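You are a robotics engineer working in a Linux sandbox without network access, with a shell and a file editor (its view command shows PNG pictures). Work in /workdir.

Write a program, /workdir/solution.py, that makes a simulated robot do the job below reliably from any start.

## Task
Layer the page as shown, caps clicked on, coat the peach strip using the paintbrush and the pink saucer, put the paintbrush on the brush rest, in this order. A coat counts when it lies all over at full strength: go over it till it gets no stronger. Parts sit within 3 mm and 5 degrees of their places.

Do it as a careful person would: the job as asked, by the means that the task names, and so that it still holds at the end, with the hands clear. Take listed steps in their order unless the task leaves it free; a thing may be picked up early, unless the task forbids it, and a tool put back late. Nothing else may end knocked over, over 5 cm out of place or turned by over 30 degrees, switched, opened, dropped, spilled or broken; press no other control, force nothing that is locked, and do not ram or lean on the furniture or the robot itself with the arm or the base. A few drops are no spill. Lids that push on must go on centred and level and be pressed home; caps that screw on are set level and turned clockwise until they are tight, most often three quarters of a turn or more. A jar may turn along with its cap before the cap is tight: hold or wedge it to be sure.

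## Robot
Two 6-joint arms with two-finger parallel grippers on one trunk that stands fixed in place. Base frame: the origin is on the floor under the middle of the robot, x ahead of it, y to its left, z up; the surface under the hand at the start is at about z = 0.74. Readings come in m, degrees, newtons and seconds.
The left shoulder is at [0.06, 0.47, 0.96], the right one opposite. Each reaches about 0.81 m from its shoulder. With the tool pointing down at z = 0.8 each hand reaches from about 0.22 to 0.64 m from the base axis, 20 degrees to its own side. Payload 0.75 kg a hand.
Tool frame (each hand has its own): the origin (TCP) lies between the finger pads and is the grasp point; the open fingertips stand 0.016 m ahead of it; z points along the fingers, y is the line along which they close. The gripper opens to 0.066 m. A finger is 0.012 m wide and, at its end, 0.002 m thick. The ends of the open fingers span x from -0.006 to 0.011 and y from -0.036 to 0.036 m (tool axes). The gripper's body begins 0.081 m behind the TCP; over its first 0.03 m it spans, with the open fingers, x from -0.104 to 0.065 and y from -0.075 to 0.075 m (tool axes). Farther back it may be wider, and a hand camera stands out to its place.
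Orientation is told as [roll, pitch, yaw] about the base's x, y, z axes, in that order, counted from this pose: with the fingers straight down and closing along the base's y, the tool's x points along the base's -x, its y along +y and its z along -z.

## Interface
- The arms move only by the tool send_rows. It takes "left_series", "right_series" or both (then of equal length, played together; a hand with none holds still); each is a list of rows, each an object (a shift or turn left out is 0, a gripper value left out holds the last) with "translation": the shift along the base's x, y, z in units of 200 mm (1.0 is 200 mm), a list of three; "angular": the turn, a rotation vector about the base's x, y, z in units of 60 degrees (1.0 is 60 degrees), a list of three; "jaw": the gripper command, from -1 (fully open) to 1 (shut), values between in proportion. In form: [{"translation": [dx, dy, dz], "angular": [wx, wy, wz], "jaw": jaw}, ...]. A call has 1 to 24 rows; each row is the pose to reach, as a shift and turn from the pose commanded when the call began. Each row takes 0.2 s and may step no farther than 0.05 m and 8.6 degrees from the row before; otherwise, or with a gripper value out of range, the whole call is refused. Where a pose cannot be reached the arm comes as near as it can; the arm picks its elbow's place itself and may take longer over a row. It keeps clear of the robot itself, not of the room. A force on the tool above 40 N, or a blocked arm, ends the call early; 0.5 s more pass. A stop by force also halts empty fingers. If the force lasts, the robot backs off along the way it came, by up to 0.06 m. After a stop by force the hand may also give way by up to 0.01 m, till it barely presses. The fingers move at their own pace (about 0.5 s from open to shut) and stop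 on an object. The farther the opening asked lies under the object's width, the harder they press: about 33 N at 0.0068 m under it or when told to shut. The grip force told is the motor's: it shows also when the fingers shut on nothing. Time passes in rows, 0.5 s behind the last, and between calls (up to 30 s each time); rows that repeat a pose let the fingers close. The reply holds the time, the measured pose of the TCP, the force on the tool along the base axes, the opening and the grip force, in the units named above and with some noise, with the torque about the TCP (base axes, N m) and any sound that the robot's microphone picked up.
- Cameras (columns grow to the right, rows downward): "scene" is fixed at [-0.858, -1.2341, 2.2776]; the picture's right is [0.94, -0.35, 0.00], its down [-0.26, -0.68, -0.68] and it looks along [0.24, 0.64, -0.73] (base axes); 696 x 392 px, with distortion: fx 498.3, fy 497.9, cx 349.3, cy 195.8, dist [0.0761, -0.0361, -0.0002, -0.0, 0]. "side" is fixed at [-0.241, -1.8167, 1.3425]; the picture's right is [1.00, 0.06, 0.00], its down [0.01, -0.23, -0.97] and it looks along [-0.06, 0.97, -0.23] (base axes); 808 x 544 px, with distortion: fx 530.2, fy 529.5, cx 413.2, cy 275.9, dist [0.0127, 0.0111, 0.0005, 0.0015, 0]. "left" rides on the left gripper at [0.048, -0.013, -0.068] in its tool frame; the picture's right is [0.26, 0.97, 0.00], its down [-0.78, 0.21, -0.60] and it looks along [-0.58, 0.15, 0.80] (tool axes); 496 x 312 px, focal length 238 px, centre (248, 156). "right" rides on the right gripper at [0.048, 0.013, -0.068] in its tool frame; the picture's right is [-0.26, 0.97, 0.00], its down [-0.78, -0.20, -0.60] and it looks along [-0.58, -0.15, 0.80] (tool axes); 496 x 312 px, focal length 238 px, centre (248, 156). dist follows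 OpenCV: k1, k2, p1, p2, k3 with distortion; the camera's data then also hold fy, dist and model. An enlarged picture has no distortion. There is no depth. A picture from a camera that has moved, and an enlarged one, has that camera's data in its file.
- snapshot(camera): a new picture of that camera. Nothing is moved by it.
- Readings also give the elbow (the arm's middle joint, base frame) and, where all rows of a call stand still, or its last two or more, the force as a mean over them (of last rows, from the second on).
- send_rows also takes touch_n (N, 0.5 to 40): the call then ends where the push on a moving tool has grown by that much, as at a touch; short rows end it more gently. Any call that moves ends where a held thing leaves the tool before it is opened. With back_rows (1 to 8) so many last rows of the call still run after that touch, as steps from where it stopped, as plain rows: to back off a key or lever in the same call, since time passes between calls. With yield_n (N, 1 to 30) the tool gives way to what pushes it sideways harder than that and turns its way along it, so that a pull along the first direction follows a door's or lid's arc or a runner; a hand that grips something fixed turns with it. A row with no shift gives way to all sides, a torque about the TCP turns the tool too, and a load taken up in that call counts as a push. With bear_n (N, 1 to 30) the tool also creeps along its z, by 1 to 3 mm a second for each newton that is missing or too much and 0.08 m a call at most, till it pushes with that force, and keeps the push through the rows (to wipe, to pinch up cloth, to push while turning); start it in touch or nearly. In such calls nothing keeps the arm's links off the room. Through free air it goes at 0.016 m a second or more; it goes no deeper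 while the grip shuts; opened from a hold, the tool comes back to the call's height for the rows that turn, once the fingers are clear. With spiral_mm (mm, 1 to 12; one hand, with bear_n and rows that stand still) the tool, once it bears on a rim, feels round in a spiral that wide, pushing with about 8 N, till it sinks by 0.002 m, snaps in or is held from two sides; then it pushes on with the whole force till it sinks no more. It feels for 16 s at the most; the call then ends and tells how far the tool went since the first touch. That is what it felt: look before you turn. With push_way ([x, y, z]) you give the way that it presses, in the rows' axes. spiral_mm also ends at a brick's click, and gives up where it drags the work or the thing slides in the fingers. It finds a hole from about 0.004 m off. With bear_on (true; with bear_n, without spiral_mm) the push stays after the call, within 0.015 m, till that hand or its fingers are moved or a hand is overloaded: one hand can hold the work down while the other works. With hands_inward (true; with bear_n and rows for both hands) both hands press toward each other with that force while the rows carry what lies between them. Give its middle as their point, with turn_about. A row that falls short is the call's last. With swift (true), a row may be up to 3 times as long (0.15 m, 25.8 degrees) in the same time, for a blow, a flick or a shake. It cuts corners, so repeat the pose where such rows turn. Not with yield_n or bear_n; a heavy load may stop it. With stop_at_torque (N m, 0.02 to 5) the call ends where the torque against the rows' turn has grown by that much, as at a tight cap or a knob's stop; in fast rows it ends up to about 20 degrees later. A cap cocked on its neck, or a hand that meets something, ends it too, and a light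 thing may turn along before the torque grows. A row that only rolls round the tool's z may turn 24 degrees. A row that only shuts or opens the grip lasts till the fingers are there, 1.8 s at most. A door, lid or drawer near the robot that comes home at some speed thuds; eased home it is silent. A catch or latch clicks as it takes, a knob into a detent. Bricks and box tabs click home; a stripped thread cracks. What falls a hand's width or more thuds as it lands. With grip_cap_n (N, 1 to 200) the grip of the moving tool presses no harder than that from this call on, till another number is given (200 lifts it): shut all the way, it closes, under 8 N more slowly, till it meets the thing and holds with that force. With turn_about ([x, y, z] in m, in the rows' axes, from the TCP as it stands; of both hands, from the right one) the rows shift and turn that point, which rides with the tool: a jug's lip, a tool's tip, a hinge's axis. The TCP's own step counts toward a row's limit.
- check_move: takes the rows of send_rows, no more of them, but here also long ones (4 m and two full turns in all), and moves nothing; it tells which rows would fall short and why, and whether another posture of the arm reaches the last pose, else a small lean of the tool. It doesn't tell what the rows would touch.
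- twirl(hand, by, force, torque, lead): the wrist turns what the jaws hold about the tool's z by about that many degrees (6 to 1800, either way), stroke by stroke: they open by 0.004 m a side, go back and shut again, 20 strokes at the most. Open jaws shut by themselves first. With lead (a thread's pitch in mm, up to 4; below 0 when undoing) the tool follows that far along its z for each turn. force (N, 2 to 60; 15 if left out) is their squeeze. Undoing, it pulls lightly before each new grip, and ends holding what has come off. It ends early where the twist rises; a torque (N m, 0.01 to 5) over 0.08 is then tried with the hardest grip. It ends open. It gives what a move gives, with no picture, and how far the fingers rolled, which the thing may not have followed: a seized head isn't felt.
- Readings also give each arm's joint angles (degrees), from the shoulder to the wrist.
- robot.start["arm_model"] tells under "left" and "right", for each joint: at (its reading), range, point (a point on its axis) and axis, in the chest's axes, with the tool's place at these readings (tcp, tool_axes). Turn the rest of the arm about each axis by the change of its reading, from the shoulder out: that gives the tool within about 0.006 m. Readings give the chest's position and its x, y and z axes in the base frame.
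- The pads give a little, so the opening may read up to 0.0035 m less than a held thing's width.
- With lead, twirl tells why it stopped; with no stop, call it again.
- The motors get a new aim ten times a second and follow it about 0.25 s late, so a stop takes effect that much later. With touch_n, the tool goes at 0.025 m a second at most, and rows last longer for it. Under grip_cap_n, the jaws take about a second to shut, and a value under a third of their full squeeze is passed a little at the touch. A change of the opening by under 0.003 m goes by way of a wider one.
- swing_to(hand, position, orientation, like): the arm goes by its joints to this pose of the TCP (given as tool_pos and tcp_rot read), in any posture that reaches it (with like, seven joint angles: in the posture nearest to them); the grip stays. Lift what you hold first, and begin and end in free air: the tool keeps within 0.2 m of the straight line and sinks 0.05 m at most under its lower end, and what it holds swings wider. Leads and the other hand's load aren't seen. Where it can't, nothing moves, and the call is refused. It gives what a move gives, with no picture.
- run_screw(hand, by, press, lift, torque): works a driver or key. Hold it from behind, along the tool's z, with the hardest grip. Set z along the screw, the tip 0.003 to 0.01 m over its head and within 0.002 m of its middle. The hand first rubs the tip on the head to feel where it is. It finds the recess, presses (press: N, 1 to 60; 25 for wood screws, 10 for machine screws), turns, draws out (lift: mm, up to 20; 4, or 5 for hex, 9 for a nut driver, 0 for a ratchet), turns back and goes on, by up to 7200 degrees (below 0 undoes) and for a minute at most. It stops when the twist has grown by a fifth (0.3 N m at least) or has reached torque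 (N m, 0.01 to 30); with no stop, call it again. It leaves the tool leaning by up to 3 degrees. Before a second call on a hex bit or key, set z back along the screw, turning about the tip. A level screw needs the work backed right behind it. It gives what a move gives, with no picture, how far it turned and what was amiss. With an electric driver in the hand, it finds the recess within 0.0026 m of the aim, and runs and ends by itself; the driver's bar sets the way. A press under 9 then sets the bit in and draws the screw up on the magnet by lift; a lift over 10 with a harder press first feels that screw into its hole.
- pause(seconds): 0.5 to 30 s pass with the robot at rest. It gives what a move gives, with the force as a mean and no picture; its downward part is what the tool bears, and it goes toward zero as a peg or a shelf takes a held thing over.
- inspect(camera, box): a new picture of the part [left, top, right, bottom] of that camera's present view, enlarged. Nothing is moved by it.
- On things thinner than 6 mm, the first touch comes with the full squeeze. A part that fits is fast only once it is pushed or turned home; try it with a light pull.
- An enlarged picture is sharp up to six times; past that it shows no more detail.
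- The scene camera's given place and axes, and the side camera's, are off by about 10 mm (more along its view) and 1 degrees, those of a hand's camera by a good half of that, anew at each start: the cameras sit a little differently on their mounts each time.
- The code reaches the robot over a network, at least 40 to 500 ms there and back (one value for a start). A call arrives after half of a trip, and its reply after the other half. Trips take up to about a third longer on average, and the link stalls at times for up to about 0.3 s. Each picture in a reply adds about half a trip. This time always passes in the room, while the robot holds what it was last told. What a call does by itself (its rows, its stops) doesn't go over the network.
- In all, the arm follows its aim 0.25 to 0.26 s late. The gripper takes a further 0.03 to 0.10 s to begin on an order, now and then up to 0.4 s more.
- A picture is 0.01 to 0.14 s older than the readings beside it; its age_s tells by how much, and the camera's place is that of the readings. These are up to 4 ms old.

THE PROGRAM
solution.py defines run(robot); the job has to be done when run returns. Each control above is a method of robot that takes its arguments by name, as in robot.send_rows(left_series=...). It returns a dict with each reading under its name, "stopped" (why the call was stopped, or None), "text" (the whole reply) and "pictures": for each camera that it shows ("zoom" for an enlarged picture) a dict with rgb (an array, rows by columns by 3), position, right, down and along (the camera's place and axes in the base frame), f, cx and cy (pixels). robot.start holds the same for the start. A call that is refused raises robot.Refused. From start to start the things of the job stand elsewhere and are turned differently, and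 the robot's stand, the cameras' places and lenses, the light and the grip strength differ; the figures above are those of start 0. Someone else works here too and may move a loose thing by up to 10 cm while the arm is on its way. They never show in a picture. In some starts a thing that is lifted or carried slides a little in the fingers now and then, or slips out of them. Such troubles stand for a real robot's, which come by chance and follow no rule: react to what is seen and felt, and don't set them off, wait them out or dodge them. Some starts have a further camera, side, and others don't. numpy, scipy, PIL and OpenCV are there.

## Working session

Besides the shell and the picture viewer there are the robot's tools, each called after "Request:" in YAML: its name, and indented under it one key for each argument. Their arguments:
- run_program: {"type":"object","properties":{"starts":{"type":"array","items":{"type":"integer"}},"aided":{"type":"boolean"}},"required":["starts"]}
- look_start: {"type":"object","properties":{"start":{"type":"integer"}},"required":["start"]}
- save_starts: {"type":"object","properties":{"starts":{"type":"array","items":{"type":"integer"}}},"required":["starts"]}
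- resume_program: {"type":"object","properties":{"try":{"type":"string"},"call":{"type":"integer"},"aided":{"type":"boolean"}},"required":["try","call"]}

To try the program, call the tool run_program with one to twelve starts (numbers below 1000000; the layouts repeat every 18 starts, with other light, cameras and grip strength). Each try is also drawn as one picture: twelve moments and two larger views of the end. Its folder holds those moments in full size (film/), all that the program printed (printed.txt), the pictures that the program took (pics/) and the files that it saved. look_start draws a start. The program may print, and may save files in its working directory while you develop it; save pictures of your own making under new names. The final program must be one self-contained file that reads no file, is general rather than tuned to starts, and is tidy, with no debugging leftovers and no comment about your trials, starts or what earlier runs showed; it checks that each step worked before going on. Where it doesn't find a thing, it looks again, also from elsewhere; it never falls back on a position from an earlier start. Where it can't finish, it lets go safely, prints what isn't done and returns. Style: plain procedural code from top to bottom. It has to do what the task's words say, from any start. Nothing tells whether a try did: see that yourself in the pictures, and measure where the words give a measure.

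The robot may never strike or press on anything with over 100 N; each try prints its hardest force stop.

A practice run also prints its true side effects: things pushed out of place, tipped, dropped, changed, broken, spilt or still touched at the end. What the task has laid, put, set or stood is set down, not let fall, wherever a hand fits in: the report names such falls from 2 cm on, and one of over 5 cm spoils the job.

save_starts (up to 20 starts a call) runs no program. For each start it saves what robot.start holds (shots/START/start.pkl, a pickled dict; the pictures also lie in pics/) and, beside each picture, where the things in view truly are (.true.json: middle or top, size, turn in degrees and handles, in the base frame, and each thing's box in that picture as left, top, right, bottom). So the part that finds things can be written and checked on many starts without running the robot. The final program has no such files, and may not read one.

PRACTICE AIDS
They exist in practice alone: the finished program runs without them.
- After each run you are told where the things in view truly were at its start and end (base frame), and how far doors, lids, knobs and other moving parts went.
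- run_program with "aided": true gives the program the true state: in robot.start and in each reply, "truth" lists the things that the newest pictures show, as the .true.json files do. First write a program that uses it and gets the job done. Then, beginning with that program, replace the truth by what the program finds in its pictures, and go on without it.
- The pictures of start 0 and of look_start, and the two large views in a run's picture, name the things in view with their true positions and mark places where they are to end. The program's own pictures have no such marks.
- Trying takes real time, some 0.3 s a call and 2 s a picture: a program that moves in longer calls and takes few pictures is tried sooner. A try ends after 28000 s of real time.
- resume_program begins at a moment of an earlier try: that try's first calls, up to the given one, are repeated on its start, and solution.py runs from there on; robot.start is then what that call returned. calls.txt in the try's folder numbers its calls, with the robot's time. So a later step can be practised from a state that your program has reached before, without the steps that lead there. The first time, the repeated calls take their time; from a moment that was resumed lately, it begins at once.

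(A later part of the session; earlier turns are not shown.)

```bash
cd /workdir; cat src/10* src/15* src/20*
```

```text
"""Layer the journal page, cap its posts, coat the peach strip and lay the brush on its rest.

Places are kept in the board's frame: its origin lies on the table under the middle of the page,
x runs along the strips, away from the robot, and z up. Each arm finds this frame, and the errors
of its own joints and camera, by fitting known outlines to the pictures of its hand camera.
"""
import re
from itertools import product

import cv2
import numpy as np
from scipy.ndimage import map_coordinates, maximum_filter1d, uniform_filter1d
from scipy.spatial.transform import Rotation

MM = 0.001
DEG = np.pi / 180
UP = np.array([0.0, 0.0, 1.0])


class Record:
    """Named values."""

    def __init__(self, **values):
        vars(self).update(values)


class Trouble(Exception):
    """A step can't be done."""


class Setback(Exception):
    """A step has gone wrong and is to be begun again."""


world = Record()


# ---------------------------------------------------------------- geometry

def rx(a):
    return np.array([[1, 0, 0], [0, np.cos(a), -np.sin(a)], [0, np.sin(a), np.cos(a)]])


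def ry(a):
    return np.array([[np.cos(a), 0, np.sin(a)], [0, 1, 0], [-np.sin(a), 0, np.cos(a)]])


def rz(a):
    return np.array([[np.cos(a), -np.sin(a), 0], [np.sin(a), np.cos(a), 0], [0, 0, 1]])


def turn(vector):
    return cv2.Rodrigues(np.array(vector, float))[0]


def turn_vector(rotation):
    return Rotation.from_matrix(rotation).as_rotvec()


def pose(place=(0, 0, 0), rotation=np.eye(3)):
    result = np.eye(4)
    result[:3, :3], result[:3, 3] = rotation, place
    return result


def inverse(frame):
    return pose(-frame[:3, 3] @ frame[:3, :3], frame[:3, :3].T)


def carry(frame, points):
    return np.asarray(points) @ frame[:3, :3].T + frame[:3, 3]


def shifted(frame, by):
    return pose(frame[:3, 3] + by, frame[:3, :3])


def nudge(six):
    return pose(six[:3], turn(six[3:]))


def difference(a, b):
    """The shift and turn from pose a to pose b, in a's axes."""
    step = inverse(a) @ b
    return np.r_[step[:3, 3], turn_vector(step[:3, :3])]


def between(a, b, step, step_turn):
    """Poses on the straight way from a (left out) to b."""
    shift, vector = b[:3, 3] - a[:3, 3], turn_vector(b[:3, :3] @ a[:3, :3].T)
    count = int(max(norm(shift) / step, norm(vector) / step_turn)) + 1
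    return [pose(a[:3, 3] + shift * t, turn(vector * t) @ a[:3, :3]) for t in np.arange(1, count + 1) / count]


def norm(vectors):
    return np.linalg.norm(vectors, axis=-1)


def spread(shift_mm, turn_deg):
    """Uncertainty of a pose, as six numbers."""
    return np.r_[np.ones(3) * shift_mm * MM, np.ones(3) * turn_deg * DEG]


def bearing(vector):
    return np.arctan2(vector[1], vector[0])


def tilt(frame):
    return np.arccos(np.clip(frame[2, 2], -1, 1))


def wrap(angle, period=2 * np.pi):
    return (angle + period / 2) % period - period / 2


# ---------------------------------------------------------------- the things

def block(size, spacing=0.02):
    """Points on the top and bottom of a box that stands on its origin."""
    xs, ys = (np.linspace(-side / 2, side / 2, 2 + int(side / spacing)) for side in size[:2])
    return np.array([(x, y, z) for x in xs for y in ys for z in (0, size[2])])


def turned(profile, sides=24):
    """Points of a round thing, from pairs of radius and height in mm."""
    angles = np.arange(sides) * 2 * np.pi / sides
    return np.array([(r * np.cos(a), r * np.sin(a), z) for r, z in profile for a in angles]) * MM


def rod(sections):
    """Points of a thing along x, from its sections: place, half width and half height in mm."""
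    angles = np.arange(12) * np.pi / 6
    return np.array([(x, wide * np.cos(a), high * np.sin(a)) for x, wide, high in sections for a in angles]) * MM


def body(kind, frame, points, **more):
    return Record(kind=kind, pose=frame, points=points, lost=False, **more)


BOARD_TOP, PAGE_TOP, LAYER = 0.009, 0.021, 0.004
POST_X, POST_Y, POST_FREE = 0.086, 0.040, 0.008
STRIP_LENGTH = 0.2
STRIP_WIDTH = {"blue": 0.056, "black": 0.036, "peach": 0.058}
WIDTH = {"cap": 0.014, "brush": 0.012, **STRIP_WIDTH}
NAMES = {"brush": "paintbrush", "saucer": "saucer", "cap": "cap", **{kind: kind + " strip" for kind in STRIP_WIDTH}}
SUPPLY = (("blue", -0.15), ("blue", 0.225), ("black", 0.305), ("black", 0.375), ("peach", 0.138))
LAYERS = (("blue", (-POST_Y, POST_Y)), ("black", (-POST_Y, POST_Y)), ("peach", (0.0,)))
POSTS = ((1, 1, 2), (1, -1, 2), (-1, 1, 2), (-1, -1, 2), (1, 0, 3), (-1, 0, 3))
CAP = turned(((6.9, -6), (6.9, 4.8), (1, 7.4)))
HANDLE = rod([(x, r, r) for x, r in ((-96, 3.5), (-80, 4.4), (-60, 5.3), (-40, 5.9), (-20, 6.3), (0, 6.5), (20, 6.4), (48, 5.6))])
FERRULE = rod(((60, 6.2, 5), (80, 8.8, 3.8), (97, 10.7, 2.5)))
BRISTLES = rod(((98, 11, 2.5), (118, 12, 1.5)))
BRUSH = np.vstack([HANDLE, FERRULE, BRISTLES])
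BRUSH_TIP = np.array([0.118, 0, 0])
ON_REST = pose([-0.024, -0.235, 0.030])
SAUCER = turned(((34, -6), (40, 6.5)))
POOL = turned(((32, 4),))
PARTS = {"brush": (("handle", HANDLE), ("ferrule", FERRULE)), "saucer": (("paint", POOL),)}
LEAFLET_FOOT, LEAFLET_SLOPE, LEAFLET_SIDE, LEAFLET_TOP = 0.18, 2.0, 0.36, 0.28

FINGER_TIP = np.array([[-1.2, 0, 16], [-1.2, 2, 16], [8.4, 0, 16], [8.4, 1.6, 16]]) * MM
FINGER_WAIST = np.array([[-11.4, 2.8, -12], [-11.4, 12, -12], [13.9, 2.8, -12], [13.9, 14.1, -12]]) * MM
FINGER_ROOT = np.array([[-21, 4, -36], [-21, 24, -36], [19.5, 4, -36], [19.5, 25, -36],
                        [-28, 4, -56], [-28, 27, -56], [26, 4, -56], [26, 27, -56]]) * MM
PAD_MIDDLE = 3.6 * MM
HAND_BODY = np.vstack([block((0.169, 0.15, 0.03)) + [-0.0195, 0, -0.111], block((0.13, 0.11, 0.06)) + [0, 0, -0.2],
                       block((0.02, 0.05, 0.02)) + [0.048, 0, -0.081]])

CELL, CORNER, CELLS = 0.002, np.array([-0.5, -0.9]), np.array([550, 900])
ROOMS = np.array([0, 2, 4, 6, 10, 14]) * MM


def lay_out_board():
    world.board = body("board", pose(), block((0.3, 0.84, BOARD_TOP), 0.08))
    world.page = body("page", pose([0, -0.0015, PAGE_TOP]), block((0.21, 0.143, 0), 0.05))
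    world.strips = [body(kind, pose([0, y, PAGE_TOP]), block((STRIP_LENGTH, STRIP_WIDTH[kind], LAYER)))
                    for kind, y in SUPPLY]
    world.posts = [body("post", pose([x * POST_X, y * POST_Y, PAGE_TOP + layers * LAYER]),
                        turned(((2.5, 0), (2.5, 6), (1.2, 8)), 12), cap=None) for x, y, layers in POSTS]
    boxes = [((0, 0), (0.232, 0.168, PAGE_TOP))]
    boxes += [((x, y), (0.01, STRIP_WIDTH[kind] - 0.02, PAGE_TOP)) for kind, y in SUPPLY for x in (-0.052, 0.052)]
    boxes += [((x, ON_REST[1, 3] + y), (0.011, wide, high)) for x in (-0.07, 0.02)
              for y, wide, high in ((0, 0.04, 0.025), (-0.016, 0.008, 0.033), (0.016, 0.008, 0.033))]
    world.fixtures = [body("block", pose([x, y, 0]), block(size, 1)) for (x, y), size in boxes]
    world.caps, world.brush, world.saucer = [], body("brush", ON_REST, BRUSH), body("saucer", ON_REST, SAUCER)
    world.brush.lost = world.saucer.lost = True


def things():
    known = [world.board, *world.fixtures, *world.posts, *world.strips, *world.caps, world.brush, world.saucer]
    return [thing for thing in known if not thing.lost]


def solids(*without):
    return [thing for thing in things() if thing.kind in ("board", "block", *STRIP_WIDTH) and thing not in without]


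def finger_points(width, side, *parts):
    return (np.vstack(parts) + [0, width / 2, 0]) * [1, side, 1]


def hand_points(width):
    """Points all over the hand; those far from the fingertips stand out by a margin."""
    sections = np.vstack([np.linspace(FINGER_TIP, FINGER_WAIST, 9), np.linspace(FINGER_WAIST, FINGER_ROOT[:4], 4)[1:],
                          FINGER_ROOT[None, 4:]])
    finger = np.concatenate([sections, (sections[:, :2] + sections[:, 2:]) / 2], axis=1).reshape(-1, 3)
    return np.vstack([finger_points(width, -1, finger), finger_points(width, 1, finger), HAND_BODY + [0, 0, 4 * MM]])


def cells(points):
    return np.clip(np.round((np.asarray(points)[..., :2] - CORNER) / CELL), 0, CELLS - 1).astype(np.int32)


def relief(*without, more=()):
    """Maps of how high things stand over the table, with the things widened by each of ROOMS."""
    parts = []
    for thing in [*things(), *more]:
        if thing not in without:
            points, along = carry(thing.pose, thing.points), thing.points[:, 0]
            cuts = np.unique(along) if thing.kind in ("brush", *STRIP_WIDTH) else (-1, 1)
            parts += [points[(along >= a) & (along <= b)] for a, b in zip(cuts, cuts[1:])]
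    heights = np.zeros(CELLS, np.float32)
    for part in sorted(parts, key=lambda part: part[:, 2].max()):
        cv2.fillConvexPoly(heights, cv2.convexHull(cells(part)[:, ::-1].copy()), float(part[:, 2].max()))
    xs, ys = (CORNER[i] + CELL * np.arange(CELLS[i]) for i in (0, 1))
    leaflet = np.outer(np.clip((xs - LEAFLET_FOOT) * LEAFLET_SLOPE, 0, LEAFLET_TOP), abs(ys) < LEAFLET_SIDE)
    heights = np.maximum(heights, leaflet, dtype=np.float32)
    discs = [cv2.getStructuringElement(cv2.MORPH_ELLIPSE, (2 * round(r / CELL) + 1,) * 2) for r in ROOMS]
    return np.array([cv2.dilate(heights, disc) for disc in discs])


def height_at(heights, points):
    at = cells(points)
    return heights[..., at[..., 0], at[..., 1]]


def height_over(heights, points):
    return points[..., 2] - height_at(heights, points)


def room(heights, points):
    """How far these points could shift sideways without meeting anything; negative where they already do."""
    return ROOMS[(height_over(heights, points) > 0).all(-1)].max(initial=-1)

# ---------------------------------------------------------------- the arms

TABLE_HEIGHT = 0.74
DOWN = np.diag([-1.0, 1.0, -1.0])
FLANGE = np.array([[0.0, 0, 1], [0, 1, 0], [-1, 0, 0]])
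UPPER_ARM, FOREARM, HAND = np.hypot(0.3, 0.06), 0.3, 0.1998
LONGEST = 0.597
ELBOW_BEND = np.arctan2(0.06, 0.3)
JOINT_LOW = np.array([-170, -98, 15, -160, 14, -168]) * DEG
JOINT_HIGH = np.array([170, 69, 170, 160, 120, 168]) * DEG
FRICTION = np.array([0.14, 0.8, 0.3, 0.15, 0.2, 0.2]) * DEG
AT_REST = np.array([0, 0.4, 0, 0, 0, 0])
STIFFNESS = np.array([55, 240, 260, 45, 100, 10])
WIDEST = 0.066
HEADROOM, LOOSE_HEIGHT, HOVER = 0.012, 0.036, 0.035
TRUNK_FRONT, TRUNK_TOP = 0.18, 0.835
HEIGHT_WEIGHT = 0.55
TOUCH = 9


def hand_pose(place, yaw=0.0, pitch=0.0):
    """Fingers down, closing across the heading yaw, and leaning toward that heading by pitch."""
    return pose(place, rz(yaw) @ ry(-pitch) @ DOWN)


def forward(side, q):
    """The tool's pose as seen from the shoulder."""
    base = rz(side * q[0])
    forearm = base @ ry(q[1] + q[2] - np.pi / 2)
    tool = forearm @ rx(side * q[3]) @ ry(q[4]) @ rx(side * q[5]) @ FLANGE
    return pose(base @ ry(q[1]) @ [0.06, 0, 0.3] + forearm[:, 0] * FOREARM + tool[:, 2] * HAND, tool)


def backward(side, tool):
    """Joint angles for a pose as seen from the shoulder; out of reach, the elbow comes out straight."""
    wrist = tool[:3, 3] - HAND * tool[:3, 2]
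    bend = np.arccos(np.clip((wrist @ wrist - UPPER_ARM ** 2 - FOREARM ** 2) / (2 * UPPER_ARM * FOREARM), -1, 1))
    swing = np.arctan2(wrist[1], wrist[0])
    lean = np.arctan2(np.hypot(*wrist[:2]), wrist[2]) - ELBOW_BEND
    lean -= np.arctan2(FOREARM * np.sin(bend), UPPER_ARM + FOREARM * np.cos(bend))
    rest = (rz(swing) @ ry(lean + bend + ELBOW_BEND - np.pi / 2)).T @ tool[:3, :3] @ FLANGE.T
    return np.array([side * swing, lean, bend + ELBOW_BEND, side * np.arctan2(rest[1, 0], -rest[2, 0]),
                     np.arccos(np.clip(rest[0, 0], -1, 1)), side * np.arctan2(rest[0, 1], rest[0, 2])])


def levers(side, q):
    """How the tool shifts and turns with each joint; one row to a joint."""
    tool = forward(side, q)
    moved = [forward(side, q + step) for step in np.eye(6) * 1e-4]
    return np.array([np.r_[m[:3, 3] - tool[:3, 3], turn_vector(m[:3, :3] @ tool[:3, :3].T)] for m in moved]) / 1e-4


def make_arm(name, side):
    along = np.array([-0.5762, -0.153 * side, 0.8029])
    right = np.array([-0.2561 * side, 0.9667, -0.0015])
    axes = Rotation.from_matrix(np.array([right, np.cross(along, right), along]).T).as_matrix()
    told_mount = pose([0.0475, 0.0128 * side, -0.0679 - 0.0003 * side], axes)
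    base = np.array([0.06, -0.47 * side, 0.96])
    return Record(name=name, side=side, base=base, told_mount=told_mount, mount=told_mount,
                  offsets=np.zeros(6), shoulder=base - TABLE_HEIGHT * UP, sightings=[], command=None,
                  seen_mount=None, jaw=WIDEST, focal=238.0, held=None, grip=None)


def told_pose(arm):
    angles = world.reply[arm.name + "_tcp_rot"]
    return pose(world.reply[arm.name + "_tool_pos"], Rotation.from_euler("xyz", angles, degrees=True).as_matrix() @ DOWN)


def told_joints(arm):
    return backward(arm.side, shifted(told_pose(arm), -arm.base))


def tool_at(arm, q):
    """Where the tool truly is at these joint readings."""
    return shifted(forward(arm.side, q + arm.offsets), arm.shoulder)


def joints_for(arm, tool):
    return backward(arm.side, shifted(tool, -arm.shoulder)) - arm.offsets


def where(arm):
    return tool_at(arm, told_joints(arm))


def opening(arm):
    return world.reply[arm.name + "_gripper_width"]


def push(arm):
    """The upward force on the tool."""
    return world.reply[arm.name + "_ft_force"][2]


def note(reply):
    """Keep the newest readings, and all sounds in their order."""
    world.reply = reply
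    world.sounds += re.findall(r"\w+", " ".join(re.findall(r"^heard: (.*)", reply["text"], re.MULTILINE)))


def slack(arm, tool):
    """How far the joints are from their limits at this pose; negative where it can't be reached."""
    q = joints_for(arm, tool)
    wrist = norm(tool[:3, 3] - HAND * tool[:3, 2] - arm.shoulder)
    spare = min((q - JOINT_LOW).min(), (JOINT_HIGH - q).min(), (LONGEST - wrist) * 10)
    if spare > 0:
        hand = carry(shifted(forward(arm.side, q), arm.base), HAND_BODY)
        spare = min(spare, 15 * np.maximum(hand[:, 0] - TRUNK_FRONT, hand[:, 2] - TRUNK_TOP).min())
    return spare


def command_for(arm, q, way=0):
    """The command that brings the joints to q against their sag and their friction, moving that way."""
    upper, fore = np.sin(q[1] + ELBOW_BEND), np.sin(q[1] + q[2])
    sag = np.array([0, -0.6 * upper - 0.85 * fore, -0.5 * fore, 0, -0.15, 0]) * DEG
    return shifted(forward(arm.side, q + sag + way * FRICTION), arm.base)


def swing(arm, q):
    """Go to these joint readings by an absolute move, after which the command is known exactly."""
    arm.command = command_for(arm, q)
    angles = Rotation.from_matrix(arm.command[:3, :3] @ DOWN).as_euler("xyz", degrees=True)
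    try:
        note(world.robot.swing_to(hand=arm.name, position=arm.command[:3, 3].tolist(), orientation=angles.tolist(),
                                  like=np.insert(q / DEG, 2, 0).tolist()))
    except world.robot.Refused:
        arm.command = told_pose(arm)


def send(arm, commands, **options):
    """Play these commands as rows. A row that the arm falls short of is passed over."""
    shortfalls = 0
    while commands:
        rows = []
        for command in commands:
            rows += between(rows[-1] if rows else arm.command, command, 0.048, 8.3 * DEG)
        series = [{"translation": ((row[:3, 3] - arm.command[:3, 3]) / 0.2).tolist(),
                   "angular": (turn_vector(row[:3, :3] @ arm.command[:3, :3].T) / (60 * DEG)).tolist(),
                   "jaw": 1 - 2 * arm.jaw / WIDEST} for row in rows[:24]]
        note(world.robot.send_rows(**{arm.name + "_series": series}, **options))
        stopped, short = world.reply["stopped"], re.search(r"out of reach.*?rows? (\d+)", world.reply["text"])
        arm.command, commands = rows[len(series) - 1], rows[int(short[1]) if short else 24:]
        if stopped or short:
            swing(arm, told_joints(arm))
        if arm.held and opening(arm) < WIDTH[arm.held.kind] - 0.007:
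            arm.held.pose, arm.held.lost, arm.held = where(arm) @ inverse(arm.grip), True, None
            raise Setback("something has slipped from the fingers")
        shortfalls += bool(short)
        if stopped or shortfalls > 6:
            raise Setback(stopped or "the arm falls short")


def follow(arm, path, **options):
    """Run through these joint readings, one to a row, and come to rest at the last."""
    commands, last, way = [], told_joints(arm), np.zeros(6)
    for q in path:
        way = np.where(abs(q - last) > 0.02 * DEG, np.sign(q - last), way)
        commands.append(command_for(arm, q, way))
        last = q
    send(arm, commands + [commands[-1], command_for(arm, last, AT_REST)], **options)


def move(arm, *goals, step=0.03, **options):
    """Move the tool through these poses along straight lines."""
    path, last = [], where(arm)
    for goal in goals:
        path += [joints_for(arm, tool) for tool in between(last, goal, step, 6 * DEG)]
        last = goal
    follow(arm, path, **options)


def laden_hand(arm):
    """Points all over the hand and what it holds, in the tool's frame."""
    points = hand_points(max(arm.jaw, opening(arm)))
    return np.vstack([points, carry(inverse(arm.grip), arm.held.points)]) if arm.held else points


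def travel(arm, goal, step=0.035):
    """Go to goal just above all that stands in the way, turning the joints evenly."""
    heights, points = relief(arm.held)[-1].clip(LOOSE_HEIGHT) * bool(arm.sightings), laden_hand(arm)

    def lift(tool):
        return max(0, HEADROOM - height_over(heights, carry(tool, points)).min())

    start = where(arm)
    first, last = (joints_for(arm, within_reach(arm, shifted(end, lift(end) * UP))) for end in (start, goal))
    count = int(abs(last - first) @ [0.8, 0.8, 0.6, 0.4, 0.4, 0.2] / 0.008) + 2
    tools = [tool_at(arm, q) for q in np.linspace(first, last, count)]
    lifts = uniform_filter1d(maximum_filter1d([lift(tool) for tool in tools], 13), 7)
    tools = [within_reach(arm, shifted(tool, by * UP)) for tool, by in zip(tools, lifts)]
    path = between(start, tools[0], step, 6 * DEG) + tools[:1] * int(tools[0][2, 3] > start[2, 3] + 5 * MM)
    for tool in tools[1:-1]:
        gap = difference(path[-1], tool)
        if norm(gap[:3]) > 0.8 * step or norm(gap[3:]) > 6 * DEG:
            path.append(tool)
    path += tools[-1:] * int(tools[-1][2, 3] > goal[2, 3] + 5 * MM) + tools[-1:] + between(tools[-1], goal, step, 6 * DEG)
    follow(arm, [joints_for(arm, tool) for tool in path])


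def within_reach(arm, tool):
    """The pose, drawn toward the shoulder if the arm is too short for it."""
    wrist = tool[:3, 3] - HAND * tool[:3, 2] - arm.shoulder
    most = np.sqrt(max(LONGEST ** 2 - wrist[2] ** 2, 0.01))
    return shifted(tool, wrist * [1, 1, 0] * min(0, most / norm(wrist[:2]) - 1))


def park(arm):
    rest = hand_pose(arm.shoulder + [0.24, 0.02 * arm.side, 0.02])
    if norm(where(arm)[:3, 3] - rest[:3, 3]) > 0.03:
        travel(arm, rest)


def make_way(arm):
    """Send the other arm home, unless it watches this one paint."""
    if arm.held is not world.brush:
        park(world.left if arm is world.right else world.right)


def off_by(arm, goal, points):
    """How far these points of the tool are from their places, sideways or (counting less) in height."""
    gaps = carry(goal, points) - carry(where(arm), points)
    return max(norm(gaps[:, :2]).max(), abs(gaps[:, 2]).max() * HEIGHT_WEIGHT)


def settle(arm, goal, within=0.8 * MM, points=((0, 0, 0),), tries=6):
    """Edge toward goal till these points of the tool are that near. Returns how near they are.

    The joint that lifts the upper arm sticks, so the others do the fine work. A touch ends it.
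    """
    def misses(q):
        tool = tool_at(arm, q)
        return np.r_[((carry(goal, points) - carry(tool, points)) * [1, 1, HEIGHT_WEIGHT]).ravel(), difference(tool, goal)[3:] * 0.03]

    first = None
    for _ in range(tries):
        if off_by(arm, goal, points) < within or push(arm) > TOUCH:
            break
        q = told_joints(arm)
        if abs(joints_for(arm, goal) - q)[1] > 0.6 * DEG:
            move(arm, goal)
            first = None
            continue
        if first is None:
            first, change, way = backward(arm.side, shifted(arm.command, -arm.base)), np.zeros(6), np.zeros(6)
        slopes = np.array([misses(q) - misses(q + step) for step in np.diag([1, 0, 1, 1, 1, 1]) * 1e-4]).T / 1e-4
        step = np.linalg.solve(slopes.T @ slopes + np.eye(6) * 0.03 ** 2, slopes.T @ misses(q))
        moving = abs(step) * norm(slopes.T) > 0.15 * MM
        change += moving * (step + 0.6 * FRICTION * (np.sign(step) - way))
        way = np.where(moving, np.sign(step), way)
        change[1] = -np.clip(change[2] + change[4], -0.6 * DEG, 0.6 * DEG)
        send(arm, [shifted(forward(arm.side, first + change), arm.base)])
    return off_by(arm, goal, points)


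def press(arm, goal, force):
    """Go down to goal and push straight down there with about that force."""
    q = joints_for(arm, goal)
    down = -levers(arm.side, q)[:, 2]
    send(arm, [command_for(arm, q + down * force / STIFFNESS, np.sign(down) * (abs(down) > 0.05))] * 4)


def set_jaw(arm, width, force=None):
    arm.jaw = float(np.clip(width, 0, WIDEST))
    send(arm, [arm.command], **({"grip_cap_n": force} if force else {}))
    return opening(arm)
```

```bash
cd /workdir; cat src/30* src/50* 
```

```text
# ---------------------------------------------------------------- pictures

CUES = {"page": (0, 0, 0.7), "board": (-0.8, -0.8, 1.0), "blue": (-0.8, 0, 0.8), "peach": (0.9, 0, -0.35),
        "black": (0, -0.3, -0.7), "finger": (-0.4, -0.4, -0.2),
        "handle": (0.1, 0, 0.6), "ferrule": (0.1, 0, 0.6), "paint": (0.4, -1.0, 0.6)}


def view_of(arm, picture):
    axes = Rotation.from_matrix(np.array([picture["right"], picture["down"], picture["along"]]).T).as_matrix()
    told = pose(picture["position"], axes) @ inverse(arm.told_mount)
    rgb = cv2.GaussianBlur(picture["rgb"].astype(np.float32), (0, 0), 0.7)
    view = Record(arm=arm, rgb=rgb, f=picture["f"], centre=np.array([picture["cx"], picture["cy"]]) - 0.5,
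                  q=backward(arm.side, shifted(told, -arm.base)), width=opening(arm), cues={})
    return place_view(view)


def place_view(view):
    """Work out where the camera was, and what its own fingers hide."""
    view.tool = tool_at(view.arm, view.q)
    view.eye = view.tool @ view.arm.mount
    if view.arm.held:
        view.arm.held.pose = view.tool @ inverse(view.arm.grip)
    hidden = np.zeros(view.rgb.shape[:2], np.uint8)
    for side in (-1, 1):
        for parts in ((FINGER_TIP, FINGER_WAIST), (FINGER_WAIST, FINGER_ROOT)):
            fill(hidden, view, carry(view.tool, finger_points(view.width, side, *parts)))
    view.fingers = cv2.dilate(hidden, np.ones((7, 7))) > 0
    return view


def look(arm, at=None, span=0.1):
    """A picture of the hand's camera; with at, one enlarged to show that span around that place."""
    if at is None:
        reply = world.robot.snapshot(camera=arm.name)
    else:
        seen = carry(inverse(where(arm) @ arm.mount), at)
        half = np.clip(arm.focal * span / seen[2], 84, 496) / 2 * np.array([1, 312 / 496])
        middle = np.clip(arm.focal * seen[:2] / seen[2] + [248, 156], half, [496, 312] - half)
        reply = world.robot.inspect(camera=arm.name, box=[int(v) for v in np.r_[middle - half, middle + half]])
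    return view_of(arm, next(iter(reply["pictures"].values())))


def project(view, points):
    seen = carry(inverse(view.eye), points)
    return view.f * seen[..., :2] / np.maximum(seen[..., 2:], MM) + view.centre


def depth(view, points):
    return (np.asarray(points) - view.eye[:3, 3]) @ view.eye[:3, 2]


def in_picture(view, pixels, margin=1):
    return ((pixels >= margin) & (pixels <= np.array(view.rgb.shape[1::-1]) - 1 - margin)).all(-1)


def sample(image, pixels, order=1):
    return map_coordinates(image, [pixels[..., 1], pixels[..., 0]], order=order, mode="nearest")


def fill(mask, view, points):
    points = points[depth(view, points) > 0.008]
    if len(points) > 2:
        cv2.fillConvexPoly(mask, cv2.convexHull(project(view, points).round().astype(np.int32)), 1)
    return mask


def from_above(view, xs, ys, height):
    """The picture spread on a level grid (rows along x), and where it shows that level."""
    grid = np.dstack([*np.meshgrid(xs, ys, indexing="ij"), np.full((len(xs), len(ys)), height)])
    pixels = project(view, grid).astype(np.float32)
    shown = in_picture(view, pixels) & (depth(view, grid) > 0.02) & ~sample(view.fingers, pixels, 0)
    return cv2.remap(view.rgb, pixels[..., 0], pixels[..., 1], cv2.INTER_LINEAR), shown


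def brassiness(rgb):
    return (rgb[..., 1] - rgb[..., 2]) / (rgb[..., 1] + 12)


def cue(view, kind):
    """A picture in which things of that kind are brighter than what is around them."""
    if kind not in view.cues:
        if kind in ("handle", "ferrule"):
            view.cues[kind] = 0.7 * view.rgb.min(-1)
        elif kind in CUES:
            view.cues[kind] = view.rgb @ np.float32(CUES[kind])
        else:
            view.cues[kind] = 100 * brassiness(view.rgb).clip(0.1, 0.52)
    return view.cues[kind]


def outline(view, points, spacing):
    """Points along the silhouette of a convex thing, with their pixels and outward normals."""
    points = points[depth(view, points) > 0.015]
    if len(points) < 4:
        return np.zeros((0, 3)), np.zeros((0, 2)), np.zeros((0, 2))
    ring = cv2.convexHull(project(view, points).astype(np.float32), returnPoints=False)[:, 0]
    corners = points[np.r_[ring, ring[0]]]
    pixels, depths = project(view, corners), depth(view, corners)
    sides = np.diff(pixels, axis=0)
    run = np.r_[0, np.cumsum(norm(sides))]
    at = np.arange(spacing / 2, run[-1], spacing)
    i = np.searchsorted(run, at) - 1
    t = ((at - run[i]) / norm(sides)[i])[:, None]
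    deep = t * depths[i, None] / (t * depths[i, None] + (1 - t) * depths[i + 1, None])
    found = pixels[i] + t * sides[i]
    keep = in_picture(view, found, 3)
    normals = sides[i, ::-1] * [1, -1] / norm(sides)[i, None]
    return (corners[i] + deep * (corners[i + 1] - corners[i]))[keep], found[keep], normals[keep]


def behind(view, points, things):
    """Which of these points lie behind the box around one of the things."""
    hidden = np.zeros(len(points), bool)
    for thing in things:
        into = inverse(thing.pose)
        eye = carry(into, view.eye[:3, 3])
        rays = carry(into, points) - eye + 1e-9
        bounds = np.array([thing.points.min(0) - [MM, MM, 0], thing.points.max(0) + [MM, MM, 0]])
        cuts = (bounds[:, None] - eye) / rays
        enter, leave = cuts.min(0).max(1), cuts.max(0).min(1)
        hidden |= (enter < leave) & (enter < 1 - 0.7 * MM / norm(rays)) & (leave > 0)
    return hidden


def trace(view, thing, frame, reach, covers):
    """Seek the thing's edges within reach (pixels) of its silhouette at that pose.

    Returns the silhouette's points, the pixels found for them, their normals and all points that were sought.
    """
    points, pixels, normals = outline(view, carry(frame, thing.points), 4)
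    if thing.kind == "finger":
        free = carry(inverse(frame), points)[:, 2] > FINGER_WAIST[0, 2] + 2 * MM
    else:
        back = carry(thing.pose @ inverse(frame), points)
        free = ~sample(view.fingers, pixels, 0) & ~behind(view, back, [c for c in covers if c is not thing])
    if thing.kind in STRIP_WIDTH:
        rise = thing.points[:, 2].max() - carry(inverse(frame), points)[:, 2:]
        free &= ((pixels - project(view, points + rise * frame[:3, 2])) * normals).sum(1) < 1
    points, pixels, normals = points[free], pixels[free], normals[free]
    steps = np.arange(-reach - 1, reach + 1.1, 0.5)
    across = sample(cue(view, thing.kind), pixels[:, None] + steps[:, None] * normals[:, None])
    across = np.maximum.accumulate(across[:, ::-1], axis=1)[:, ::-1]
    if thing.kind not in CUES and reach < 6:
        across = np.minimum(across, across[:, -1:] + 22)
    drop = across[:, :-2] - across[:, 2:]
    best = drop.argmax(1) if len(drop) else np.zeros(0, int)
    i = np.flatnonzero((best > 0) & (best < drop.shape[1] - 1) & (drop.max(1, initial=0) > (4 if thing.kind in CUES else 1.5)))
    before, peak, after = (drop[i, best[i] + k] for k in (-1, 0, 1))
    out = steps[best[i] + 1] + 0.25 * (before - after) / (before - 2 * peak + after - 1e-6)
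    return points[i], pixels[i] + out[:, None] * normals[i], normals[i], points


def align(pairs, frame, doubt, reach, covers=()):
    """Move things as one, about frame and within doubt, till their outlines fit; pairs holds (view, thing).

    Returns the move, its information matrix, and the edge points sought and those that fit, with their count and share.
    """
    moved = np.eye(4)
    for reach in [reach] + [r for r in (30, 20, 13, 9, 6, 4, 3, 2) if r <= reach]:
        traces = [(view, *trace(view, thing, moved @ thing.pose, reach, covers)) for view, thing in pairs]
        traces = [(view, carry(inverse(moved), points), *rest) for view, points, *rest in traces]
        for _ in range(4):
            misses, slopes, now = [], [], moved @ frame
            for view, points, pixels, normals, _ in traces:
                points = carry(moved, points)
                shown = project(view, points)
                inward = -((shown - view.centre) * normals).sum(1, keepdims=True)
                pull = np.hstack([view.f * normals, inward]) / depth(view, points)[:, None]
                pull = pull @ view.eye[:3, :3].T @ now[:3, :3]
                misses.append(((pixels - shown) * normals).sum(1))
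                slopes.append(np.hstack([pull, np.cross(carry(inverse(now), points), pull)]))
            misses, slopes = np.concatenate(misses), np.vstack(slopes)
            weights = 1 / (1 + (misses / (0.3 + reach / 6)) ** 2)
            information = slopes.T @ (slopes * weights[:, None])
            step = np.linalg.solve(information + np.diag(doubt ** -2),
                                   slopes.T @ (weights * misses) - difference(frame, now) / doubt ** 2)
            moved = now @ nudge(step) @ inverse(frame)
    fitting = carry(moved, np.vstack([found[1] for found in traces]))[abs(misses) < 1]
    sought = np.vstack([found[-1] for found in traces])
    return Record(moved=moved, information=information, fitting=fitting, sought=sought,
                  count=len(fitting), share=len(fitting) / max(1, len(sought)))


def locate(views, thing, frame, doubt, reach, about=None):
    """Fit one thing to the views, from that pose on. The result also holds its pose and whether it is seen there."""
    parts = [body(kind, frame, points) for kind, points in PARTS.get(thing.kind, [(thing.kind, thing.points)])]
    pairs = [(view, part) for view in views for part in parts]
    fit = align(pairs, frame if about is None else about, doubt, reach, solids(thing))
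    fit.pose, fit.seen = fit.moved @ frame, fit.count > 15 and fit.share > 0.45
    if thing.kind in STRIP_WIDTH:
        fitting, sought = (sum(abs(carry(inverse(fit.pose), points)[:, 0]) > STRIP_LENGTH / 2 - 0.3 * MM)
                           for points in (fit.fitting, fit.sought))
        fit.seen = fit.seen and fitting > 0.35 * sought
    return fit


# ---------------------------------------------------------------- finding things

def sight_line(view, pixel, heights, above):
    """Where the ray through this pixel first comes that near to the ground."""
    ray = view.eye[:3, :3] @ np.r_[(pixel - view.centre) / view.f, 1]
    points = view.eye[:3, 3] + np.arange(0.03, 0.6, 0.001)[:, None] * ray / norm(ray)
    low = np.flatnonzero(height_over(heights, points) < above)
    return points[low[0]] if len(low) else None


def floor():
    """The height of what a cap may stand on."""
    return relief(world.brush, world.saucer, *world.caps, *world.posts, *world.fixtures[1:])[0]


def on_table(place):
    return -0.28 < place[0] < 0.26 and -0.63 < place[1] < 0.6 and place[2] < 0.06


def brass_spots(view):
    """Places in this view where there may be a loose cap."""
    heights, brass = floor(), brassiness(view.rgb)
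    around = cv2.medianBlur((brass.clip(0, 1) * 255).astype(np.uint8), 41) / 255
    mask = cv2.morphologyEx(np.uint8((brass > 0.42) & (brass > around + 0.1) & ~view.fingers), cv2.MORPH_CLOSE, np.ones((5, 5)))
    _, _, stats, middles = cv2.connectedComponentsWithStats(mask)
    spots = []
    for (_, _, wide, high, area), middle in zip(stats[1:], middles[1:]):
        place = sight_line(view, middle, heights, 6.5 * MM)
        if place is not None and on_table(place) and min(norm(p.pose[:2, 3] - place[:2]) for p in world.posts) > 0.011:
            size = view.f * 0.014 / depth(view, place)
            if size > 8 and area > 0.15 * size ** 2 and max(wide, high) < 3 * size:
                spots.append(place)
    return spots


def face_shades(view, frame, height, radii):
    """The brightness of a cap's face on rings of these radii."""
    pixels = project(view, carry(frame, turned([(r, height) for r in radii])))
    return np.log(sample(view.rgb[..., 1], pixels) + 10).reshape(len(radii), -1)


def fit_cap(view, place):
    """The cap near that place, be it upright, lying or upside down; None if there is none."""
    grounds = np.unique(height_at(floor(), place + turned(((0, 0), (6, 0)), 8)))
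    ray = (place - view.eye[:3, 3]) / norm(place - view.eye[:3, 3])
    attitudes = [(np.eye(3), 6, 0.5), (ry(np.pi), 6, 0.5)] + [(rz(a * DEG) @ ry(np.pi / 2), 7, 15) for a in range(0, 360, 30)]
    best, best_score = None, -np.inf
    for ground, (rotation, height, turning) in product(grounds, attitudes):
        middle = place + ray * (ground + height * MM - place[2]) / ray[2]
        cap = body("cap", pose(middle, rotation), CAP, checked=True)
        fit = locate([view], cap, cap.pose, np.r_[4 * MM, 4 * MM, 0.7 * MM, DEG, DEG, turning * DEG], 13, pose(middle))
        cap.pose, cap.lost = fit.pose, not fit.seen
        facing = ray @ cap.pose[:3, 2]
        face = -6 if facing > 0 else 4.8
        rim = np.mean(np.ptp(face_shades(view, cap.pose, face, (6.1, 7, 7.9)), axis=0) > 0.08)
        flat = face_shades(view, cap.pose, face, (4.7, 5.4))
        inner = face_shades(view, cap.pose, face, (2.4, 3, 3.3, 3.6))
        hole = np.mean(flat.min(0) - inner.min(0) > 0.1 + 2 * np.ptp(flat, axis=0))
        score = fit.share + 0.15 * rim + np.clip(1.5 * facing, -0.5, 0.5) * (hole - 0.35) - 0.35 * np.clip(-1.5 * facing, 0, 0.5)
        if score > best_score and (rotation[2, 2] > -0.5 or hole > 0.5):
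            best, best_score = cap, score
    return None if best.lost else best


def likely_poses(views, kind, length, width, height, count):
    """Where a level bar of that size and kind stands out best in the views."""
    cell, half = 0.002, 340
    xs = ys = cell * np.arange(-half, half)
    rows = abs(xs) < 0.3
    total, weight = np.zeros((2, len(xs), len(ys)), np.float32)
    for view in views:
        top, shown = from_above(view, xs[rows], ys, height)
        near = shown / (((xs[rows, None] - view.eye[0, 3]) ** 2 + (ys - view.eye[1, 3]) ** 2 + 0.02) ** 3).astype(np.float32)
        top = top @ np.float32(CUES[kind])
        total[rows] += near * (abs(top - cv2.blur(top, (7, 7))) if kind == "black" else top)
        weight[rows] += near
    image = np.where(weight > 0, total / (weight + 1e-9), total.sum() / (weight.sum() + 1e-9)).astype(np.float32)
    long, wide, found = round(length / cell), round(width / cell), []
    for yaw in np.arange(0, np.pi, 4 * DEG) if length > width else [0]:
        to_board = cv2.getRotationMatrix2D((half, half), yaw / DEG, 1)
        level = cv2.warpAffine(image, to_board, image.shape, flags=cv2.WARP_INVERSE_MAP | cv2.INTER_LINEAR, borderMode=cv2.BORDER_REPLICATE)
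        sides, ends = cv2.blur(level, (3, long)), cv2.blur(level, (wide, 3))
        sides = np.maximum(np.roll(sides, wide // 2 + 4, 1), np.roll(sides, -(wide // 2) - 4, 1))
        ends = np.maximum(np.roll(ends, long // 2 + 4, 0), np.roll(ends, -(long // 2) - 4, 0))
        score = cv2.blur(level, (wide, long)) - 0.8 * sides - 0.2 * ends
        for _ in range(count):
            _, best, _, (column, row) = cv2.minMaxLoc(score)
            cv2.circle(score, (column, row), 15, -np.inf, -1)
            found.append((best, pose(rz(yaw) @ [xs[row], ys[column], height], rz(yaw))))
    poses = []
    for _, frame in sorted(found, key=lambda pair: -pair[0]):
        if on_table(frame[:3, 3]) and all(norm(frame[:3, 3] - other[:3, 3]) > 0.03 for other in poses):
            poses.append(frame)
    return poses[:count]


def lay_flat(brush):
    """A brush that is seen about flat on level ground, or on its rest, lies exactly so."""
    axis = np.linspace([-0.09, 0, 0], [0.09, 0, 0], 7)
    grounds = height_at(floor(), carry(brush.pose, axis))
    heights = [(grounds[0] + 6.8 * MM, 1.2 * DEG)] * int(np.ptp(grounds) < MM) + [(ON_REST[2, 3], 0)] * int(on_rest(brush))
    for height, slope in heights:
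        flat = brush_pose([*brush.pose[:2, 3], height], bearing(brush.pose[:, 0]), slope)
        if norm(carry(flat, axis) - carry(brush.pose, axis)).max() < 0.007:
            brush.pose = flat


def on_rest(brush):
    supports = np.array([[-0.046, 0, 0], [0.044, 0, 0]])
    return (abs(carry(brush.pose, supports) - carry(ON_REST, supports)) < [0.025, 0.008, 0.007]).all()


def find(thing, views):
    """Seek a strip, the brush or the saucer all over these views."""
    if thing is world.brush:
        frames = [frame @ pose(rotation=rz(way)) for frame in likely_poses(views, "handle", 0.19, 0.012, 0.024, 3) for way in (0, np.pi)]
        doubt = np.r_[12 * MM, 5 * MM, 8 * MM, 5 * DEG, 8 * DEG, 4 * DEG]
    elif thing is world.saucer:
        frames = [shifted(frame, -4 * MM * UP) for frame in likely_poses(views, "paint", 0.056, 0.056, 0.018, 1)]
        doubt = np.r_[8 * MM, 8 * MM, 5 * MM, 8 * DEG, 8 * DEG, 0.1 * DEG]
    else:
        frames = likely_poses(views, thing.kind, STRIP_LENGTH, STRIP_WIDTH[thing.kind], PAGE_TOP, 8)
        frames = [pose(frame[:3, 3] - LAYER * UP, rz(wrap(bearing(frame[:, 0]), np.pi))) for frame in frames]
        doubt = np.r_[8 * MM, 6 * MM, 8 * MM, 10 * DEG, 4 * DEG, 4 * DEG]
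    twins = [other for other in things() if other.kind == thing.kind and other is not thing]
    fits = [fit for fit in (locate(views, thing, frame, doubt, 13) for frame in frames)
            if fit.seen and all(norm(twin.pose[:2, 3] - fit.pose[:2, 3]) > 0.025 for twin in twins)]
    if fits:
        thing.pose, thing.lost = max(fits, key=lambda fit: fit.count).pose, False
        if thing is world.brush:
            lay_flat(thing)
    return bool(fits)


def nearer_arm(place):
    return min(world.left, world.right, key=lambda arm: norm(place[:2] - arm.shoulder[:2]))


def look_at(arm, place, distance, way=0):
    """A picture from that far off, as steep as can be, with the hand turned by about way degrees.

    An empty hand looks between its fingers, a full one past them.
    """
    ray = arm.mount[:3, :3] @ [0.5, -0.4, 1] if arm.held else np.array([0, 0, 0.016]) - arm.mount[:3, 3]
    aim = pose(-arm.mount[:3, 3] - distance * ray / norm(ray))
    arm.jaw = arm.jaw if arm.held else WIDEST
    heights, points, outward = relief(arm.held)[-1], laden_hand(arm), bearing(place - arm.shoulder)
    for yaw, pitch in sorted(product(range(-150, 151, 30), range(-25, 40, 10)), key=lambda pair: abs(pair[0] - way) / 5 + pair[1]):
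        tool = hand_pose(place, outward + yaw * DEG, pitch * DEG) @ aim
        if slack(arm, tool) > 0 and height_over(heights, carry(tool, points)).min() > 0.01:
            break
    else:
        tool = within_reach(arm, hand_pose(place + distance * UP, outward))
    make_way(arm)
    travel(arm, tool)
    view = look(arm)
    sight(view)
    return view


def look_around(place):
    return [look_at(nearer_arm(place), place, 0.27, way) for way in (0, 60, -60)]


def seek(thing):
    """Find a lost thing again: around its last place, or else anywhere on the table."""
    if thing.lost and not find(thing, look_around(thing.pose[:3, 3])):
        if not any(find(thing, tour(arm)) for arm in (world.right, world.left)):
            raise Trouble("the %s isn't to be found" % NAMES[thing.kind])


def loose_caps():
    return [cap for cap in world.caps if all(post.cap is not cap for post in world.posts)]


def note_caps(views):
    """Note where the views show brass that isn't accounted for, the most often seen first."""
    spots = np.array([spot for view in views for spot in brass_spots(view)])
    for near in sorted((spots[norm(spots - spot) < 0.012] for spot in spots), key=len, reverse=True):
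        place = np.median(near, axis=0)
        if all(norm(cap.pose[:2, 3] - place[:2]) > 0.013 for cap in world.caps):
            world.caps.append(body("cap", pose(place), CAP, checked=False))


def check_cap(cap):
    """Look closely at what seems to be a cap. It is put right or struck off."""
    place = cap.pose[:3, 3]
    arm, found = nearer_arm(place), None
    spots = [spot for spot in brass_spots(look_at(arm, place, 0.16)) if norm(spot - place) < 0.02]
    world.caps.remove(cap)
    if spots:
        place = min(spots, key=lambda spot: norm(spot - place))
        found = fit_cap(look(arm, place), place)
    if found and all(norm(other.pose[:3, 3] - found.pose[:3, 3]) > 0.008 for other in world.caps if other.checked):
        world.caps.append(found)
```

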